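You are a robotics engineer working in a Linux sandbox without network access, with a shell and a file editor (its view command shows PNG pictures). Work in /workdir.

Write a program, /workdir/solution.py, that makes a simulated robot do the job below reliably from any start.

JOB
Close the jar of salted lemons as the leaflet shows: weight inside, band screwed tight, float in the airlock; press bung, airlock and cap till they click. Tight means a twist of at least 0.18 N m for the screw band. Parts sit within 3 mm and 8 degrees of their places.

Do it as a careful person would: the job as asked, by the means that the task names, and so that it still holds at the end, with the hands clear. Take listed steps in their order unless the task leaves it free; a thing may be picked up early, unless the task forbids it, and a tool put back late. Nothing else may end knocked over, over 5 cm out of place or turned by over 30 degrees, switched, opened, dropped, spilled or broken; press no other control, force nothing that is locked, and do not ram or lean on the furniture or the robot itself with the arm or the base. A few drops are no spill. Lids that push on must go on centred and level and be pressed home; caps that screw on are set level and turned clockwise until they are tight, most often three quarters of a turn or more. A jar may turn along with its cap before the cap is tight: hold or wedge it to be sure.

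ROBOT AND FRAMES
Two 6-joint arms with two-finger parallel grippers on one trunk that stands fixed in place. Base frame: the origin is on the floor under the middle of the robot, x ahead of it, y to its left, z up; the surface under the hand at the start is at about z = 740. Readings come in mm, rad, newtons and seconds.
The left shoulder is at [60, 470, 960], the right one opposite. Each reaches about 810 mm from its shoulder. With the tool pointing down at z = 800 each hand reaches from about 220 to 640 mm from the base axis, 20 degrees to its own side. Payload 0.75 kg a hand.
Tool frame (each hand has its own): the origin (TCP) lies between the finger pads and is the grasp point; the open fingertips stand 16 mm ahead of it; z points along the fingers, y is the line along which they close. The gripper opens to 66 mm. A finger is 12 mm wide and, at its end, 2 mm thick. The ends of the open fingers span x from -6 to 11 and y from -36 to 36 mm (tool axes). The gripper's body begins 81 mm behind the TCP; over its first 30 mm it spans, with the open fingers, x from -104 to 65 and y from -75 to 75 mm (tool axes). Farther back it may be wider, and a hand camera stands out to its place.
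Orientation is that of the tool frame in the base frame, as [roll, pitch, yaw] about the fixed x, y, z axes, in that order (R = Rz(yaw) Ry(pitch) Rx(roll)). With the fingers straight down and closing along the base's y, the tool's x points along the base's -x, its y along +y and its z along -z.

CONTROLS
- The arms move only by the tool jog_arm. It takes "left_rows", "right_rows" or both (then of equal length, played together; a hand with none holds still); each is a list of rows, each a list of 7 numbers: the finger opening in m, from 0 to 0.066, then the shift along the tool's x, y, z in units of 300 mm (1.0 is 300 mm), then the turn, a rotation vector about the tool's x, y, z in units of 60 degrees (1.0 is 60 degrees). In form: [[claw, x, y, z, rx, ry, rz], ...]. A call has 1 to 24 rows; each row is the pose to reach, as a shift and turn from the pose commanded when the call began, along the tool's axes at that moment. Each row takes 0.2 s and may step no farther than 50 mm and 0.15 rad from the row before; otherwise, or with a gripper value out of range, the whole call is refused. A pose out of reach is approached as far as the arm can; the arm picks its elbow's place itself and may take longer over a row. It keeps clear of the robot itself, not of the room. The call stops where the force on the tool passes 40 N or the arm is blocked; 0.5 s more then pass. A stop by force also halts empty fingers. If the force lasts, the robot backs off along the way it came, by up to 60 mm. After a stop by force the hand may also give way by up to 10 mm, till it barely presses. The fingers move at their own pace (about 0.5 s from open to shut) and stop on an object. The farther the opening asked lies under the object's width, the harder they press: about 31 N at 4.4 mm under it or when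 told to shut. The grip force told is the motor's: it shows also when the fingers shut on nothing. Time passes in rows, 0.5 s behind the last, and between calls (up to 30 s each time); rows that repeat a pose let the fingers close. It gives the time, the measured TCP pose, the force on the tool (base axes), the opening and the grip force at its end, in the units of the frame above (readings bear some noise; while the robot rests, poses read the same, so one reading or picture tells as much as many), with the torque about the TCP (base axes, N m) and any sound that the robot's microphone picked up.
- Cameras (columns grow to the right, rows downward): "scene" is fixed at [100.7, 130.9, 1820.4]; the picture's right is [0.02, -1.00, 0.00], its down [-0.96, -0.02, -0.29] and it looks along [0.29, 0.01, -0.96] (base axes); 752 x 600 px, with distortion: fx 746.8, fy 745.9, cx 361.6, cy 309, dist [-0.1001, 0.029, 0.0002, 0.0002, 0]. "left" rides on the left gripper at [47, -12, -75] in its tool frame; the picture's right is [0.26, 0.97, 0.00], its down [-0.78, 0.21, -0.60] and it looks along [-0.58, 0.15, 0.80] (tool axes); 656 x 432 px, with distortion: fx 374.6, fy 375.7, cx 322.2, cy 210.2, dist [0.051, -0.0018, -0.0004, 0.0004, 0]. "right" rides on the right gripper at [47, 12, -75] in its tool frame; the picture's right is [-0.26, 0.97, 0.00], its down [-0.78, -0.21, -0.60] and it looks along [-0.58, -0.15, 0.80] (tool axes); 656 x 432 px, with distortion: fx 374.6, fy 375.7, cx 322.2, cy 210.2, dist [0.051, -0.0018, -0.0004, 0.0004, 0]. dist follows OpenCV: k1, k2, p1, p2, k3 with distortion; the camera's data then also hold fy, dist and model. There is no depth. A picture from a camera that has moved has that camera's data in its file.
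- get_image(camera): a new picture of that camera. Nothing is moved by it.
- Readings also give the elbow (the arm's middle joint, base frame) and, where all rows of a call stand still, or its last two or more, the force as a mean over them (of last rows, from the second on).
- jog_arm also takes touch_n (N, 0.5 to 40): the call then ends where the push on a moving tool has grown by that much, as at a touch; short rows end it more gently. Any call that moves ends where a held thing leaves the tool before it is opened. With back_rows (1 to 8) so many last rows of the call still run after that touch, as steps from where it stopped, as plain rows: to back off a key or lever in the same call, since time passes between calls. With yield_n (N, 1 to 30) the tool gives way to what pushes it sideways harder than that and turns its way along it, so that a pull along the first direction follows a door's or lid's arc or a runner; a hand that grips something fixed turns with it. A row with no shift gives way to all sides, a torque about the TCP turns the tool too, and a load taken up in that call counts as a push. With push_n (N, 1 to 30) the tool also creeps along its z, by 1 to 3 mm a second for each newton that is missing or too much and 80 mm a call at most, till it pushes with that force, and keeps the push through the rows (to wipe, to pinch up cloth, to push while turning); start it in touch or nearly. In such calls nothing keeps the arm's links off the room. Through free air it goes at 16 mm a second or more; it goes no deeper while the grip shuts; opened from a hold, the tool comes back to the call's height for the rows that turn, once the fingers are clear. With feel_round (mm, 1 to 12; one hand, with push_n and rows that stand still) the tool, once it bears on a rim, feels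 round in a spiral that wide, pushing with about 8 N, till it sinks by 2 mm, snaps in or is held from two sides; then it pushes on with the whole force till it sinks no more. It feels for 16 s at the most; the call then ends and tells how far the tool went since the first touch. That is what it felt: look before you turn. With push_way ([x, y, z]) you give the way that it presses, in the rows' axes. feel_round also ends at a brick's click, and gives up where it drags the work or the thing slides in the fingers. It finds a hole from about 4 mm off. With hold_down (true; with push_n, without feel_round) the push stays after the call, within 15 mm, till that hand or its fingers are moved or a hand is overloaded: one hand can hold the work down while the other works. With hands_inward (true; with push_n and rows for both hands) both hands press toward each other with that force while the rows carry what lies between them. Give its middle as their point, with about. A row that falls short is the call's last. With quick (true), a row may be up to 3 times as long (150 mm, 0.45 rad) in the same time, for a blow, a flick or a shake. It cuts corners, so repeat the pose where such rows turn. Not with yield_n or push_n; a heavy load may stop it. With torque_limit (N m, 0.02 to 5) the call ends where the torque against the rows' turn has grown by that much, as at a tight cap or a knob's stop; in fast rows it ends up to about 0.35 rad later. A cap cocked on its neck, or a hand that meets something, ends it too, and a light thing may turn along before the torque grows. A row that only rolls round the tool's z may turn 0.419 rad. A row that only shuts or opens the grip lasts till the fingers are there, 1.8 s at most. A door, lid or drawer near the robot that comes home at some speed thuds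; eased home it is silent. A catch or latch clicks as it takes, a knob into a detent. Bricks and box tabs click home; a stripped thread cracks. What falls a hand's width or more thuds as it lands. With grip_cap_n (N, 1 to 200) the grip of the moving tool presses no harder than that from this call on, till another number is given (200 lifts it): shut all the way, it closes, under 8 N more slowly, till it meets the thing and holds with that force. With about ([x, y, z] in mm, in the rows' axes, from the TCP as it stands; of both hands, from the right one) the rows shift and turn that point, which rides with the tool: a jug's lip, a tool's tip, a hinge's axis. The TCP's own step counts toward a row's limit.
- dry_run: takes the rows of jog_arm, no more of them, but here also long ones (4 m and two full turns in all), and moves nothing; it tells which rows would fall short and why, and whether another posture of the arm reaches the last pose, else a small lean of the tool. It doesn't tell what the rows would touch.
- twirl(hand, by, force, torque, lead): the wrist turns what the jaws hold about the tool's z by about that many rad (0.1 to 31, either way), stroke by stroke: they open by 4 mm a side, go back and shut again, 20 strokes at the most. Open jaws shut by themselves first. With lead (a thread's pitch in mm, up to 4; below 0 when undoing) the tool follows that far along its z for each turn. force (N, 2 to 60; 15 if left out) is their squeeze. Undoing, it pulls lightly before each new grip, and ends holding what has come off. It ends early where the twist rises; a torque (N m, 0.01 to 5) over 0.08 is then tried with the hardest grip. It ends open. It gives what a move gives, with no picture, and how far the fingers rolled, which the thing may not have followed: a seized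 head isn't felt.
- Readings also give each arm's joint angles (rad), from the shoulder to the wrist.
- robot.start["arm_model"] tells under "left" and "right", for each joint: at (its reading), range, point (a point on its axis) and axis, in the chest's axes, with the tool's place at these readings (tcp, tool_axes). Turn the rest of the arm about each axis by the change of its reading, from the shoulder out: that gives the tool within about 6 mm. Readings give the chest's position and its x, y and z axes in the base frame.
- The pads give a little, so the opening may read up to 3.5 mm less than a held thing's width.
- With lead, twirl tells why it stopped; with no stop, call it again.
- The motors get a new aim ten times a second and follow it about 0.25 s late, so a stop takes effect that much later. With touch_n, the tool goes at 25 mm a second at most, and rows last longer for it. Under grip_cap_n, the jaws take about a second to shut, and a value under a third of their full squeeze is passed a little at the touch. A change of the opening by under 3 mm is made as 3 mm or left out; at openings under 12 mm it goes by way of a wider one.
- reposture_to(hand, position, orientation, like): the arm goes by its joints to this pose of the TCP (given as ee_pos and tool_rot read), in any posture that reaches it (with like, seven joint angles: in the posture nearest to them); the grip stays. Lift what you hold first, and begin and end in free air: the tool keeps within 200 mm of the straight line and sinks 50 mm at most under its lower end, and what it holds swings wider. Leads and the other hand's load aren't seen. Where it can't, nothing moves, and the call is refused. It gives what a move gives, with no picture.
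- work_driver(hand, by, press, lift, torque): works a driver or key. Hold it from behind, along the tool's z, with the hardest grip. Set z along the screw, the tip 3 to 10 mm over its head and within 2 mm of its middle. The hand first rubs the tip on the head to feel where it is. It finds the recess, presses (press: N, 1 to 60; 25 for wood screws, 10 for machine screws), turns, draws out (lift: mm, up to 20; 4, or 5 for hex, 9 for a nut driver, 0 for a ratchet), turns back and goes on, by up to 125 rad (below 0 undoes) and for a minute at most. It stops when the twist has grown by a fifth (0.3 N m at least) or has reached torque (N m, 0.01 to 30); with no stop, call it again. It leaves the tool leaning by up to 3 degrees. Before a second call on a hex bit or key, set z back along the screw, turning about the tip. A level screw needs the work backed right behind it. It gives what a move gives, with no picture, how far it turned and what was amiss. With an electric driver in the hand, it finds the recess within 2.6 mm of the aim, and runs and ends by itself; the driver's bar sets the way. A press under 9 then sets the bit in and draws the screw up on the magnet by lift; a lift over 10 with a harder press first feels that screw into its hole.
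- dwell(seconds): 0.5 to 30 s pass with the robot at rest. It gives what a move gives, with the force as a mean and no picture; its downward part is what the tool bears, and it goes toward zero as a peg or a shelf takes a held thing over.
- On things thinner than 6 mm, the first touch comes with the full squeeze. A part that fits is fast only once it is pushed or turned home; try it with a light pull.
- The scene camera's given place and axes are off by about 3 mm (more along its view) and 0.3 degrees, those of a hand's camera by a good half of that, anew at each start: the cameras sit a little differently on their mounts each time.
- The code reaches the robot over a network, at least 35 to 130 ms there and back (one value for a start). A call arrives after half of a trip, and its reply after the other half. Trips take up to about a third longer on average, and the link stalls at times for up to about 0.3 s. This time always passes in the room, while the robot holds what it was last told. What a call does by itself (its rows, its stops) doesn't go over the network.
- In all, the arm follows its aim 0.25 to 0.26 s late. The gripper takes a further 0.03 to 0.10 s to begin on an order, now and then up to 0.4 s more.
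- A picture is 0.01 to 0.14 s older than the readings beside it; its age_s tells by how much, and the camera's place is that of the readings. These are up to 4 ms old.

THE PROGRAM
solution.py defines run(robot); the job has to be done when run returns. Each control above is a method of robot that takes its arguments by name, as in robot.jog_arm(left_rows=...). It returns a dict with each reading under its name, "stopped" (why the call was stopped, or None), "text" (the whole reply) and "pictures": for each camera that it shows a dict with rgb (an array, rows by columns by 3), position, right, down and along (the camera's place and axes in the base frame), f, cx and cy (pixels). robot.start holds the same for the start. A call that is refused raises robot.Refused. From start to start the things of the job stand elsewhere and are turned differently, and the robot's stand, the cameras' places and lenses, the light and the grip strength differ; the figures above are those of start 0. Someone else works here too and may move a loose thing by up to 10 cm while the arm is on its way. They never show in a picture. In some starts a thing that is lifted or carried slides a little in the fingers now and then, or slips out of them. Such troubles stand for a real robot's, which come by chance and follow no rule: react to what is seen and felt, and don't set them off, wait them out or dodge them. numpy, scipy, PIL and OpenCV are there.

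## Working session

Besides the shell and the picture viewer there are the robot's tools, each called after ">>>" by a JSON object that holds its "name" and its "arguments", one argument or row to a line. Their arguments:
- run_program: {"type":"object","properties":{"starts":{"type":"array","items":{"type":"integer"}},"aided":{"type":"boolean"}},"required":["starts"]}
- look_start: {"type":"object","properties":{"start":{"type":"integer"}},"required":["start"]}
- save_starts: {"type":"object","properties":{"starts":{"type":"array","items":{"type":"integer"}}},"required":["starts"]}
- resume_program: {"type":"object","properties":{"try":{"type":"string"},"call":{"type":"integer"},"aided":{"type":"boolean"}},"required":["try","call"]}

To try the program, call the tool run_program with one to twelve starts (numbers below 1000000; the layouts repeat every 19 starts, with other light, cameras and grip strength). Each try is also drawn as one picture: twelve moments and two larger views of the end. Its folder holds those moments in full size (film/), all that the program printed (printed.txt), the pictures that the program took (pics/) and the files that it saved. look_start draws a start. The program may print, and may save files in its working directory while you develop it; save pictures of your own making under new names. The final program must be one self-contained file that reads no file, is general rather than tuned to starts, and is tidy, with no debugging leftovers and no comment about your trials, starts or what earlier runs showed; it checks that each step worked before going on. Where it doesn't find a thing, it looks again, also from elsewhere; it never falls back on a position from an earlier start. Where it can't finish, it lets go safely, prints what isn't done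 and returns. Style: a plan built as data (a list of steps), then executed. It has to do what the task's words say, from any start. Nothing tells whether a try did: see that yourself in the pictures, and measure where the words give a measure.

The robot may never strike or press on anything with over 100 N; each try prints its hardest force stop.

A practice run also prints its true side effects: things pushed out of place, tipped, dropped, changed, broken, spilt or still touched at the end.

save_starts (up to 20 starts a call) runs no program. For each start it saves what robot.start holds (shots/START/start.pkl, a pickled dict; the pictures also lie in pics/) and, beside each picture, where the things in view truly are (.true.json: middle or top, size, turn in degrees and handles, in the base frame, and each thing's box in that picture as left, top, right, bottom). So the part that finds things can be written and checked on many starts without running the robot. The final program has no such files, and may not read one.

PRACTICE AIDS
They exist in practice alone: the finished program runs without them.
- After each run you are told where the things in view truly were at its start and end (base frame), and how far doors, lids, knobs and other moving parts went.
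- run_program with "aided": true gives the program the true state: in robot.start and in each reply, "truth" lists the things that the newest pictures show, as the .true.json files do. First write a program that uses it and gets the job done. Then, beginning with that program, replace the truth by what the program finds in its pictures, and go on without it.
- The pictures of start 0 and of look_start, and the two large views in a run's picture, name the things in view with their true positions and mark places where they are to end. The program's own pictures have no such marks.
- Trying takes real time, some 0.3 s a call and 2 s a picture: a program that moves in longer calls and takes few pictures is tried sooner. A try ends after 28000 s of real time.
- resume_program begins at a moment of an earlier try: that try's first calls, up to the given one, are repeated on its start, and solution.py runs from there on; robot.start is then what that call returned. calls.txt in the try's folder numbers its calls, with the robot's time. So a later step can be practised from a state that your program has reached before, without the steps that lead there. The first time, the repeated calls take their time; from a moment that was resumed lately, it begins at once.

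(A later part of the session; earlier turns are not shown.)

```bash
cd /workdir; mkdir -p tmp; python3 -c "
import json,pickle,numpy as np,cv2
for s in range(19):
    t=json.load(open(f'shots/{s}/pics/000_scene.true.json'))
    d=pickle.load(open(f'shots/{s}/start.pkl','rb'))
    print('start',s,d['left_ee_pos'],d['right_ee_pos'],d['chest position'],d['pictures']['scene']['position'],d['pictures']['scene']['along'], d['arm_model']['left']['point'][1])
    for th in t['things']:
        print('   %-18s'%th['name'],th['centre'],th['size'],th['yaw'],th['tilt'],th['foot_top_z'],'' if 'box' in th else 'hidden',{k:v for k,v in th.items() if k not in('name','centre','size','yaw','tilt','foot_top_z','box')} or '')
ims=[cv2.imread(f'shots/{s}/pics/000_scene.png') for s in range(19)]
print([i.shape for i in ims])
ims.append(ims[0]*0)
for k in range(5):
    cv2.imwrite(f'tmp/m{k}.png',np.vstack([np.hstack(ims[4*k:4*k+2]),np.hstack(ims[4*k+2:4*k+4])]))
"
```

```text
start 0 [364.3, 205.0, 1051.7] [276.7, -81.6, 1048.6] [-0.1, -0.2, 960.1] [ 100.7  130.9 1820.4] [ 0.2863  0.0068 -0.9581] [60.0, 470.0, 0.0]
   lemon jar          [362.0, 116.0, 807.0] [94.0, 94.0, 135.0] 114.0 0 [740.0, 875.0]  
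   brown weight       [334.0, 221.0, 751.0] [40.0, 40.0, 23.0] -61.0 0 [740.0, 763.0]  
   white jar lid      [593.0, -178.0, 750.0] [51.0, 51.0, 20.0] -172.0 0 [740.0, 760.0]  
   orange float       [489.0, -132.0, 756.0] [18.0, 18.0, 33.0] -92.0 0 [740.0, 773.0]  
   screw band         [405.0, -97.0, 749.0] [59.0, 59.0, 18.0] -28.0 0 [740.0, 758.0]  
   red bung           [519.0, 441.0, 750.0] [23.0, 22.0, 21.0] -35.0 0 [740.0, 761.0]  
   airlock cup        [471.0, 447.0, 756.0] [32.0, 32.0, 62.0] 145.0 90 [740.0, 772.0]  
   green airlock cap  [318.0, -52.0, 746.0] [39.0, 39.0, 13.0] -94.0 0 [740.0, 753.0]  
   airlock drainer    [480.0, 330.0, 754.0] [124.0, 56.0, 28.0] -90.0 0 [740.0, 768.0] hidden 
   leaflet            [632.0, 134.0, 873.0] [420.0, 193.0, 265.0] -91.0 0 [740.0, 1005.0]  
start 1 [339.0, 97.6, 1025.9] [308.5, -172.3, 1097.8] [0.1, 0.0, 960.0] [ 203.3  195.8 1818.8] [ 0.2176 -0.2474 -0.9442] [60.0, 470.0, 0.0]
   lemon jar          [552.0, 23.0, 807.0] [94.0, 94.0, 135.0] -30.0 0 [740.0, 875.0]  
   brown weight       [491.0, 318.0, 751.0] [40.0, 40.0, 23.0] -96.0 0 [740.0, 763.0]  
   white jar lid      [399.0, -183.0, 750.0] [51.0, 51.0, 20.0] -96.0 0 [740.0, 760.0]  
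   orange float       [489.0, -74.0, 756.0] [18.0, 18.0, 33.0] -160.0 0 [740.0, 773.0]  
   screw band         [589.0, -180.0, 749.0] [59.0, 59.0, 18.0] -173.0 0 [740.0, 758.0]  
   red bung           [431.0, 157.0, 750.0] [23.0, 22.0, 21.0] -156.0 0 [740.0, 761.0]  
   airlock cup        [507.0, 175.0, 756.0] [32.0, 32.0, 62.0] -124.0 90 [740.0, 772.0]  
   green airlock cap  [656.0, -305.0, 746.0] [39.0, 39.0, 13.0] -111.0 0 [740.0, 753.0]  
   airlock drainer    [551.0, 208.0, 754.0] [124.0, 56.0, 28.0] -86.0 0 [740.0, 768.0]  
start 2 [367.2, 198.2, 1041.7] [328.7, -127.8, 1053.0] [-0.2, 0.1, 960.0] [   32.4 -1010.4  1534.7] [ 0.2808  0.7911 -0.5435] [60.0, 470.0, 0.0]
   lemon jar          [421.0, 216.0, 807.0] [94.0, 94.0, 135.0] -27.0 0 [740.0, 875.0]  
   brown weight       [457.0, -100.0, 751.0] [40.0, 40.0, 23.0] -26.0 0 [740.0, 763.0]  
   white jar lid      [473.0, 4.0, 750.0] [51.0, 51.0, 20.0] 45.0 0 [740.0, 760.0]  
   orange float       [520.0, -64.0, 756.0] [18.0, 18.0, 33.0] 57.0 0 [740.0, 773.0]  
   screw band         [385.0, -306.0, 749.0] [59.0, 59.0, 18.0] 113.0 0 [740.0, 758.0]  
   red bung           [509.0, 330.0, 750.0] [23.0, 22.0, 21.0] -126.0 0 [740.0, 761.0]  
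   airlock cup        [501.0, 89.0, 756.0] [32.0, 32.0, 62.0] -96.0 90 [740.0, 772.0]  
   green airlock cap  [519.0, -287.0, 746.0] [39.0, 39.0, 13.0] -125.0 0 [740.0, 753.0]  
   airlock drainer    [530.0, 230.0, 754.0] [124.0, 56.0, 28.0] -90.0 0 [740.0, 768.0]  
   leaflet            [678.0, -7.0, 873.0] [420.0, 193.0, 265.0] -90.0 0 [740.0, 1005.0]  
start 3 [315.9, 156.9, 1090.7] [327.1, -130.5, 1049.1] [-0.1, 0.1, 960.0] [ -13.4    9.2 2158.9] [ 0.2911  0.0175 -0.9565] [60.0, 470.0, 0.0]
   lemon jar          [368.0, 1.0, 807.0] [94.0, 94.0, 135.0] 124.0 0 [740.0, 875.0]  
   brown weight       [421.0, 395.0, 751.0] [40.0, 40.0, 23.0] 25.0 0 [740.0, 763.0]  
   white jar lid      [484.0, 59.0, 750.0] [51.0, 51.0, 20.0] 43.0 0 [740.0, 760.0]  
   orange float       [344.0, 103.0, 756.0] [18.0, 18.0, 33.0] -117.0 0 [740.0, 773.0]  
   screw band         [600.0, -219.0, 749.0] [59.0, 59.0, 18.0] 96.0 0 [740.0, 758.0]  
   red bung           [351.0, 321.0, 750.0] [23.0, 22.0, 21.0] -52.0 0 [740.0, 761.0]  
   airlock cup        [334.0, 207.0, 756.0] [32.0, 32.0, 62.0] 1.0 90 [740.0, 772.0]  
   green airlock cap  [297.0, -128.0, 746.0] [39.0, 39.0, 13.0] 76.0 0 [740.0, 753.0]  
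   airlock drainer    [480.0, 280.0, 754.0] [124.0, 56.0, 28.0] -90.0 0 [740.0, 768.0]  
   leaflet            [651.0, 68.0, 873.0] [420.0, 193.0, 265.0] -91.0 0 [740.0, 1005.0]  
start 4 [360.1, 265.3, 1020.8] [347.0, -60.6, 1029.8] [-0.1, 0.1, 960.1] [-404.6  940.1 2166.7] [ 0.4465 -0.4966 -0.7444] [60.0, 470.0, 0.0]
   lemon jar          [379.0, 125.0, 807.0] [94.0, 94.0, 135.0] -29.0 0 [740.0, 875.0]  
   brown weight       [480.0, -85.0, 751.0] [40.0, 40.0, 23.0] -140.0 0 [740.0, 763.0]  
   white jar lid      [357.0, -140.0, 750.0] [51.0, 51.0, 20.0] -114.0 0 [740.0, 760.0]  
   screw band         [457.0, -208.0, 749.0] [59.0, 59.0, 18.0] 135.0 0 [740.0, 758.0]  
   red bung           [531.0, 337.0, 750.0] [23.0, 22.0, 21.0] -45.0 0 [740.0, 761.0]  
   airlock cup        [495.0, 412.0, 756.0] [32.0, 32.0, 62.0] -150.0 90 [740.0, 772.0]  
   green airlock cap  [562.0, -242.0, 746.0] [39.0, 39.0, 13.0] -157.0 0 [740.0, 753.0]  
   airlock drainer    [480.0, 280.0, 754.0] [124.0, 56.0, 28.0] -90.0 0 [740.0, 768.0]  
   leaflet            [661.0, 60.0, 873.0] [420.0, 193.0, 265.0] -90.0 0 [740.0, 1005.0]  
   salt mill          [690.0, 370.0, 830.0] [56.0, 56.0, 180.0] -90.0 0 [740.0, 920.0]  
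start 5 [340.2, 92.0, 997.0] [267.5, -107.5, 1074.8] [-0.2, -0.0, 960.2] [  69.2  805.4 1145.2] [ 0.3438 -0.8848 -0.3145] [60.0, 470.0, 0.0]
   lemon jar          [455.0, -79.0, 807.0] [94.0, 94.0, 135.0] -143.0 0 [740.0, 875.0]  
   brown weight       [399.0, 206.0, 751.0] [40.0, 40.0, 23.0] 169.0 0 [740.0, 763.0]  
   white jar lid      [333.0, -139.0, 750.0] [51.0, 51.0, 20.0] -177.0 0 [740.0, 760.0]  
   orange float       [359.0, -20.0, 756.0] [18.0, 18.0, 33.0] 178.0 0 [740.0, 773.0]  
   screw band         [353.0, 68.0, 749.0] [59.0, 59.0, 18.0] 179.0 0 [740.0, 758.0]  
   red bung           [410.0, 285.0, 750.0] [23.0, 22.0, 21.0] 131.0 0 [740.0, 761.0]  
   airlock cup        [447.0, 93.0, 756.0] [32.0, 32.0, 62.0] -26.0 90 [740.0, 772.0]  
   green airlock cap  [488.0, -242.0, 746.0] [39.0, 39.0, 13.0] 48.0 0 [740.0, 753.0]  
   airlock drainer    [480.0, 230.0, 754.0] [124.0, 56.0, 28.0] -90.0 0 [740.0, 768.0]  
   leaflet            [638.0, -20.0, 873.0] [420.0, 193.0, 265.0] -89.0 0 [740.0, 1005.0]  
start 6 [326.1, 134.7, 1047.2] [364.1, -204.0, 1025.6] [0.1, -0.1, 960.1] [  40.  -189.1 2147.4] [ 0.2892  0.1261 -0.9489] [60.0, 470.0, 0.0]
   lemon jar          [438.0, 112.0, 807.0] [94.0, 94.0, 135.0] 75.0 0 [740.0, 875.0]  
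   brown weight       [444.0, 12.0, 751.0] [40.0, 40.0, 23.0] 5.0 0 [740.0, 763.0]  
   white jar lid      [364.0, -46.0, 750.0] [51.0, 51.0, 20.0] 175.0 0 [740.0, 760.0]  
   orange float       [516.0, 20.0, 756.0] [18.0, 18.0, 33.0] 94.0 0 [740.0, 773.0]  
   screw band         [637.0, -230.0, 749.0] [59.0, 59.0, 18.0] 110.0 0 [740.0, 758.0]  
   red bung           [513.0, 405.0, 750.0] [23.0, 22.0, 21.0] 170.0 0 [740.0, 761.0]  
   airlock cup        [440.0, -97.0, 756.0] [32.0, 32.0, 62.0] 76.0 90 [740.0, 772.0]  
   green airlock cap  [478.0, -92.0, 746.0] [39.0, 39.0, 13.0] 119.0 0 [740.0, 753.0]  
   airlock drainer    [530.0, 280.0, 754.0] [124.0, 56.0, 28.0] -90.0 0 [740.0, 768.0]  
   leaflet            [711.0, 60.0, 873.0] [420.0, 193.0, 265.0] -90.0 0 [740.0, 1005.0]  
start 7 [268.5, 106.4, 1062.6] [350.4, -227.2, 1058.1] [-0.1, 0.2, 960.0] [ 217.6   36.6 1747.2] [ 0.2111 -0.0828 -0.9739] [60.0, 470.0, 0.0]
   lemon jar          [514.0, -44.0, 807.0] [94.0, 94.0, 135.0] -9.0 0 [740.0, 875.0]  
   brown weight       [355.0, 21.0, 751.0] [40.0, 40.0, 23.0] -103.0 0 [740.0, 763.0]  
   white jar lid      [402.0, -78.0, 750.0] [51.0, 51.0, 20.0] 89.0 0 [740.0, 760.0]  
   orange float       [536.0, 149.0, 756.0] [18.0, 18.0, 33.0] 87.0 0 [740.0, 773.0]  
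   screw band         [379.0, -238.0, 749.0] [59.0, 59.0, 18.0] 136.0 0 [740.0, 758.0]  
   red bung           [457.0, 102.0, 750.0] [23.0, 22.0, 21.0] -24.0 0 [740.0, 761.0]  
   airlock cup        [572.0, 209.0, 756.0] [32.0, 32.0, 62.0] 160.0 90 [737.0, 775.0]  
   green airlock cap  [518.0, -144.0, 746.0] [39.0, 39.0, 13.0] -72.0 0 [740.0, 753.0]  
   airlock drainer    [539.0, 250.0, 754.0] [124.0, 56.0, 28.0] -122.0 0 [740.0, 768.0]  
start 8 [323.2, 142.3, 996.4] [260.4, -125.5, 1083.1] [0.1, 0.1, 960.0] [  57.7 -218.  1741.2] [ 0.3255  0.1497 -0.9336] [60.0, 470.0, 0.0]
   lemon jar          [473.0, 2.0, 807.0] [94.0, 94.0, 135.0] -85.0 0 [740.0, 875.0]  
   brown weight       [354.0, 99.0, 751.0] [40.0, 40.0, 23.0] 88.0 0 [740.0, 763.0]  
   white jar lid      [321.0, -127.0, 750.0] [51.0, 51.0, 20.0] 66.0 0 [740.0, 760.0]  
   orange float       [426.0, -205.0, 756.0] [18.0, 18.0, 33.0] -42.0 0 [740.0, 773.0]  
   screw band         [353.0, -22.0, 749.0] [59.0, 59.0, 18.0] 135.0 0 [740.0, 758.0]  
   red bung           [324.0, 171.0, 750.0] [23.0, 22.0, 21.0] 114.0 0 [740.0, 761.0]  
   airlock cup        [430.0, 105.0, 756.0] [32.0, 32.0, 62.0] -141.0 90 [740.0, 772.0]  
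   green airlock cap  [508.0, -325.0, 746.0] [39.0, 39.0, 13.0] 23.0 0 [740.0, 753.0]  
   airlock drainer    [480.0, 230.0, 754.0] [124.0, 56.0, 28.0] -90.0 0 [740.0, 768.0]  
   leaflet            [650.0, 45.0, 873.0] [420.0, 193.0, 265.0] -88.0 0 [740.0, 1005.0]  
   salt mill          [690.0, 320.0, 830.0] [56.0, 56.0, 180.0] -90.0 0 [740.0, 920.0]  
start 9 [343.6, 79.7, 996.4] [339.4, -243.8, 1037.0] [-0.0, -0.1, 959.9] [  77.8  -17.4 1794.4] [ 0.2915 -0.0235 -0.9563] [60.0, 470.0, 0.0]
   lemon jar          [342.0, -124.0, 807.0] [94.0, 94.0, 135.0] 157.0 0 [740.0, 875.0]  
   brown weight       [455.0, 24.0, 751.0] [40.0, 40.0, 23.0] 157.0 0 [740.0, 763.0]  
   white jar lid      [596.0, -295.0, 750.0] [51.0, 51.0, 20.0] -75.0 0 [740.0, 760.0]  
   orange float       [438.0, -191.0, 756.0] [18.0, 18.0, 33.0] -62.0 0 [740.0, 773.0]  
   screw band         [327.0, 23.0, 749.0] [59.0, 59.0, 18.0] 150.0 0 [740.0, 758.0]  
   red bung           [395.0, 224.0, 750.0] [23.0, 22.0, 21.0] -39.0 0 [740.0, 761.0]  
   airlock cup        [308.0, 130.0, 756.0] [32.0, 32.0, 62.0] 127.0 90 [737.0, 775.0]  
   green airlock cap  [348.0, 113.0, 746.0] [39.0, 39.0, 13.0] 171.0 0 [740.0, 753.0]  
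   airlock drainer    [480.0, 230.0, 754.0] [124.0, 56.0, 28.0] -90.0 0 [740.0, 768.0] hidden 
   leaflet            [644.0, 33.0, 873.0] [420.0, 193.0, 265.0] -95.0 0 [740.0, 1005.0]  
start 10 [375.2, 181.7, 997.7] [267.3, -108.7, 1062.2] [-0.1, 0.1, 959.9] [  29.8  232.2 2071. ] [ 0.2541 -0.1545 -0.9548] [60.0, 470.0, 0.0]
   lemon jar          [527.0, 100.0, 807.0] [94.0, 94.0, 135.0] -32.0 0 [740.0, 875.0]  
   brown weight       [363.0, 184.0, 751.0] [40.0, 40.0, 23.0] 16.0 0 [740.0, 763.0]  
   white jar lid      [455.0, -185.0, 750.0] [51.0, 51.0, 20.0] 92.0 0 [740.0, 760.0]  
   orange float       [564.0, -107.0, 756.0] [18.0, 18.0, 33.0] 157.0 0 [740.0, 773.0]  
   screw band         [484.0, -47.0, 749.0] [59.0, 59.0, 18.0] -166.0 0 [740.0, 758.0]  
   red bung           [397.0, 122.0, 750.0] [23.0, 22.0, 21.0] 170.0 0 [740.0, 761.0]  
   airlock cup        [314.0, 152.0, 756.0] [32.0, 32.0, 62.0] -104.0 90 [740.0, 772.0]  
   green airlock cap  [567.0, -218.0, 746.0] [39.0, 39.0, 13.0] -31.0 0 [740.0, 753.0]  
   airlock drainer    [530.0, 280.0, 754.0] [124.0, 56.0, 28.0] -90.0 0 [740.0, 768.0]  
   leaflet            [711.0, 60.0, 873.0] [420.0, 193.0, 265.0] -90.0 0 [740.0, 1005.0]  
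start 11 [374.3, 185.0, 1021.1] [371.3, -189.2, 997.5] [-0.2, 0.1, 960.1] [   8.8 -263.7 2064.5] [ 0.3488  0.2282 -0.909 ] [60.0, 470.0, 0.0]
   lemon jar          [382.0, 23.0, 807.0] [94.0, 94.0, 135.0] -13.0 0 [740.0, 875.0]  
   brown weight       [422.0, 133.0, 751.0] [40.0, 40.0, 23.0] 141.0 0 [740.0, 763.0]  
   white jar lid      [440.0, -108.0, 750.0] [51.0, 51.0, 20.0] -113.0 0 [740.0, 760.0]  
   orange float       [330.0, 185.0, 756.0] [18.0, 18.0, 33.0] -87.0 0 [740.0, 773.0]  
   screw band         [514.0, -255.0, 749.0] [59.0, 59.0, 18.0] -79.0 0 [740.0, 758.0]  
   red bung           [393.0, 271.0, 750.0] [23.0, 22.0, 21.0] -102.0 0 [740.0, 761.0]  
   airlock cup        [577.0, 307.0, 756.0] [32.0, 32.0, 62.0] -85.0 90 [740.0, 772.0]  
   green airlock cap  [502.0, -16.0, 746.0] [39.0, 39.0, 13.0] -87.0 0 [740.0, 753.0]  
   airlock drainer    [480.0, 280.0, 754.0] [124.0, 56.0, 28.0] -90.0 0 [740.0, 768.0]  
   leaflet            [649.0, 47.0, 873.0] [420.0, 193.0, 265.0] -89.0 0 [740.0, 1005.0]  
   salt mill          [690.0, 370.0, 830.0] [56.0, 56.0, 180.0] -90.0 0 [740.0, 920.0]  
start 12 [306.0, 176.7, 1073.5] [278.5, -75.2, 1061.2] [-0.0, 0.1, 959.9] [ 115.7  705.8 1535.1] [ 0.2588 -0.6315 -0.7309] [60.0, 470.0, 0.0]
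   lemon jar          [429.0, 139.0, 807.0] [94.0, 94.0, 135.0] 95.0 0 [740.0, 875.0]  
   brown weight       [289.0, 265.0, 751.0] [40.0, 40.0, 23.0] -70.0 0 [740.0, 763.0]  
   white jar lid      [482.0, -199.0, 750.0] [51.0, 51.0, 20.0] -149.0 0 [740.0, 760.0]  
   orange float       [335.0, 3.0, 756.0] [18.0, 18.0, 33.0] -73.0 0 [740.0, 773.0]  
   screw band         [373.0, -197.0, 749.0] [59.0, 59.0, 18.0] -29.0 0 [740.0, 758.0]  
   red bung           [337.0, 128.0, 750.0] [23.0, 22.0, 21.0] -15.0 0 [740.0, 761.0]  
   airlock cup        [486.0, 390.0, 756.0] [32.0, 32.0, 62.0] 79.0 90 [740.0, 772.0]  
   green airlock cap  [407.0, -74.0, 746.0] [39.0, 39.0, 13.0] 109.0 0 [740.0, 753.0]  
   airlock drainer    [442.0, 342.0, 754.0] [124.0, 56.0, 28.0] -80.0 0 [740.0, 768.0]  
   leaflet            [600.0, 78.0, 873.0] [420.0, 193.0, 265.0] -91.0 0 [740.0, 1005.0]  
start 13 [288.1, 8.7, 1052.4] [354.1, -318.8, 1036.1] [0.1, -0.0, 960.1] [-244.5  536.5 1273.9] [ 0.6319 -0.6672 -0.3945] [60.0, 470.0, 0.0]
   lemon jar          [347.0, -138.0, 807.0] [94.0, 94.0, 135.0] 97.0 0 [740.0, 875.0]  
   brown weight       [357.0, 158.0, 751.0] [40.0, 40.0, 23.0] -62.0 0 [740.0, 763.0]  
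   white jar lid      [452.0, -181.0, 750.0] [51.0, 51.0, 20.0] -22.0 0 [740.0, 760.0]  
   orange float       [370.0, -40.0, 756.0] [18.0, 18.0, 33.0] 70.0 0 [740.0, 773.0]  
   screw band         [290.0, -257.0, 749.0] [59.0, 59.0, 18.0] 173.0 0 [740.0, 758.0]  
   red bung           [304.0, 13.0, 750.0] [23.0, 22.0, 21.0] 150.0 0 [740.0, 761.0]  
   airlock cup        [408.0, 53.0, 756.0] [32.0, 32.0, 62.0] -99.0 90 [740.0, 772.0]  
   green airlock cap  [473.0, -264.0, 746.0] [39.0, 39.0, 13.0] 143.0 0 [740.0, 753.0] hidden 
   pot of basil       [595.0, -500.0, 865.0] [160.0, 160.0, 250.0] -70.0 0 [740.0, 990.0]  
   leaflet            [600.0, 79.0, 873.0] [420.0, 193.0, 265.0] -91.0 0 [740.0, 1005.0]  
   airlock drainer    [430.0, 280.0, 754.0] [124.0, 56.0, 28.0] -90.0 0 [740.0, 768.0]  
start 14 [371.7, 189.1, 997.4] [345.5, -65.8, 996.3] [-0.0, 0.0, 960.0] [ 136.1  906.4 1182.4] [ 0.2948 -0.8871 -0.3552] [60.0, 470.0, 0.0]
   lemon jar          [440.0, 91.0, 807.0] [94.0, 94.0, 135.0] 85.0 0 [740.0, 875.0]  
   brown weight       [560.0, 385.0, 751.0] [40.0, 40.0, 23.0] 68.0 0 [740.0, 763.0]  
   white jar lid      [387.0, -209.0, 750.0] [51.0, 51.0, 20.0] -179.0 0 [740.0, 760.0]  
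   orange float       [448.0, -139.0, 756.0] [18.0, 18.0, 33.0] 133.0 0 [740.0, 773.0]  
   screw band         [322.0, 53.0, 749.0] [59.0, 59.0, 18.0] 4.0 0 [740.0, 758.0]  
   red bung           [313.0, 134.0, 750.0] [23.0, 22.0, 21.0] 173.0 0 [740.0, 761.0]  
   airlock cup        [440.0, 262.0, 756.0] [32.0, 32.0, 62.0] -100.0 90 [740.0, 772.0]  
   green airlock cap  [323.0, -32.0, 746.0] [39.0, 39.0, 13.0] 53.0 0 [740.0, 753.0]  
   airlock drainer    [422.0, 348.0, 754.0] [124.0, 56.0, 28.0] -100.0 0 [740.0, 768.0]  
   leaflet            [620.0, 122.0, 873.0] [420.0, 193.0, 265.0] -90.0 0 [740.0, 1005.0]  
   salt mill          [640.0, 420.0, 830.0] [56.0, 56.0, 180.0] -90.0 0 [740.0, 920.0]  
start 15 [287.5, 17.0, 1054.9] [331.2, -254.9, 1086.8] [-0.1, -0.2, 959.9] [-122.3  -19.9 2054.8] [ 0.3401 -0.0888 -0.9362] [60.0, 470.0, 0.0]
   lemon jar          [299.0, -50.0, 807.0] [94.0, 94.0, 135.0] -23.0 0 [740.0, 875.0]  
   brown weight       [259.0, 83.0, 751.0] [40.0, 40.0, 23.0] 142.0 0 [740.0, 763.0]  
   white jar lid      [267.0, -190.0, 750.0] [51.0, 51.0, 20.0] 10.0 0 [740.0, 760.0]  
   orange float       [418.0, 11.0, 756.0] [18.0, 18.0, 33.0] 153.0 0 [740.0, 773.0]  
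   screw band         [302.0, -353.0, 749.0] [59.0, 59.0, 18.0] -161.0 0 [740.0, 758.0]  
   red bung           [344.0, 234.0, 750.0] [23.0, 22.0, 21.0] 7.0 0 [740.0, 761.0]  
   airlock cup        [371.0, 159.0, 756.0] [32.0, 32.0, 62.0] 151.0 91 [733.0, 779.0]  
   green airlock cap  [257.0, -275.0, 746.0] [39.0, 39.0, 13.0] -1.0 0 [740.0, 753.0]  
   airlock drainer    [430.0, 187.0, 754.0] [124.0, 56.0, 28.0] -91.0 0 [740.0, 768.0]  
   leaflet            [599.0, -54.0, 873.0] [420.0, 193.0, 265.0] -85.0 0 [740.0, 1005.0]  
start 16 [367.1, 199.0, 1019.6] [376.4, -177.5, 996.1] [-0.2, -0.1, 960.1] [ 125.2  -56.1 1717.8] [ 0.2257  0.0897 -0.9701] [60.0, 470.0, 0.0]
   lemon jar          [410.0, 60.0, 807.0] [94.0, 94.0, 135.0] -90.0 0 [740.0, 875.0]  
   brown weight       [285.0, 270.0, 751.0] [40.0, 40.0, 23.0] 34.0 0 [740.0, 763.0]  
   white jar lid      [393.0, -53.0, 750.0] [51.0, 51.0, 20.0] 171.0 0 [740.0, 760.0]  
   orange float       [330.0, 69.0, 756.0] [18.0, 18.0, 33.0] -176.0 0 [740.0, 773.0]  
   screw band         [383.0, -136.0, 749.0] [59.0, 59.0, 18.0] 176.0 0 [740.0, 758.0]  
   red bung           [473.0, 142.0, 750.0] [23.0, 22.0, 21.0] -12.0 0 [740.0, 761.0]  
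   airlock cup        [388.0, 189.0, 756.0] [32.0, 32.0, 62.0] -9.0 90 [740.0, 772.0]  
   green airlock cap  [342.0, -254.0, 746.0] [39.0, 39.0, 13.0] 48.0 0 [740.0, 753.0]  
   airlock drainer    [430.0, 280.0, 754.0] [124.0, 56.0, 28.0] -90.0 0 [740.0, 768.0]  
   leaflet            [610.0, -5.0, 873.0] [420.0, 193.0, 265.0] -90.0 0 [740.0, 1005.0]  
   salt mill          [640.0, 370.0, 830.0] [56.0, 56.0, 180.0] -90.0 0 [740.0, 920.0]  
   pot of basil       [595.0, -500.0, 865.0] [160.0, 160.0, 250.0] -70.0 0 [740.0, 990.0]  
start 17 [375.2, 181.3, 997.1] [343.6, -76.5, 996.2] [0.1, -0.0, 960.1] [ -47.3  229.5 2002.6] [ 0.3113 -0.1862 -0.9319] [60.0, 470.0, 0.0]
   lemon jar          [512.0, 63.0, 807.0] [94.0, 94.0, 135.0] -80.0 0 [740.0, 875.0]  
   brown weight       [394.0, -59.0, 751.0] [40.0, 40.0, 23.0] -107.0 0 [740.0, 763.0]  
   white jar lid      [371.0, -193.0, 750.0] [51.0, 51.0, 20.0] 99.0 0 [740.0, 760.0]  
   orange float       [467.0, 173.0, 756.0] [18.0, 18.0, 33.0] 134.0 0 [740.0, 773.0]  
   screw band         [394.0, 86.0, 749.0] [59.0, 59.0, 18.0] 80.0 0 [740.0, 758.0]  
   red bung           [415.0, 254.0, 750.0] [23.0, 22.0, 21.0] 134.0 0 [740.0, 761.0]  
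   airlock cup        [346.0, 173.0, 756.0] [32.0, 32.0, 62.0] -174.0 90 [740.0, 772.0]  
   green airlock cap  [472.0, -164.0, 746.0] [39.0, 39.0, 13.0] -56.0 0 [740.0, 753.0]  
   airlock drainer    [530.0, 280.0, 754.0] [124.0, 56.0, 28.0] -90.0 0 [740.0, 768.0]  
   leaflet            [684.0, 50.0, 873.0] [420.0, 193.0, 265.0] -91.0 0 [740.0, 1005.0]  
   salt mill          [740.0, 370.0, 830.0] [56.0, 56.0, 180.0] -90.0 0 [740.0, 920.0]  
start 18 [325.4, 135.7, 996.9] [328.2, -129.6, 1046.0] [-0.3, 0.1, 960.0] [  27.8  361.9 1651.6] [ 0.3579 -0.3925 -0.8473] [60.0, 470.0, 0.0]
   lemon jar          [460.0, -46.0, 807.0] [94.0, 94.0, 135.0] 83.0 0 [740.0, 875.0]  
   brown weight       [602.0, 253.0, 751.0] [40.0, 40.0, 23.0] -51.0 0 [740.0, 763.0]  
   white jar lid      [390.0, -185.0, 750.0] [51.0, 51.0, 20.0] -15.0 0 [740.0, 760.0]  
   orange float       [558.0, -301.0, 756.0] [18.0, 18.0, 33.0] 119.0 0 [740.0, 773.0]  
   screw band         [321.0, -35.0, 749.0] [59.0, 59.0, 18.0] 165.0 0 [740.0, 758.0]  
   red bung           [432.0, 116.0, 750.0] [23.0, 22.0, 21.0] 98.0 0 [740.0, 761.0] hidden 
   airlock cup        [336.0, 187.0, 756.0] [32.0, 32.0, 62.0] -65.0 90 [740.0, 772.0]  
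   green airlock cap  [460.0, -279.0, 746.0] [39.0, 39.0, 13.0] -5.0 0 [740.0, 753.0]  
   airlock drainer    [480.0, 180.0, 754.0] [124.0, 56.0, 28.0] -90.0 0 [740.0, 768.0]  
   leaflet            [634.0, -11.0, 873.0] [420.0, 193.0, 265.0] -90.0 0 [740.0, 1005.0]  
   salt mill          [690.0, 270.0, 830.0] [56.0, 56.0, 180.0] -90.0 0 [740.0, 920.0]  
[(600, 752, 3), (600, 752, 3), (600, 752, 3), (600, 752, 3), (600, 752, 3), (600, 752, 3), (600, 752, 3), (600, 752, 3), (600, 752, 3), (600, 752, 3), (600, 752, 3), (600, 752, 3), (600, 752, 3), (600, 752, 3), (600, 752, 3), (600, 752, 3), (600, 752, 3), (600, 752, 3), (600, 752, 3)]
```

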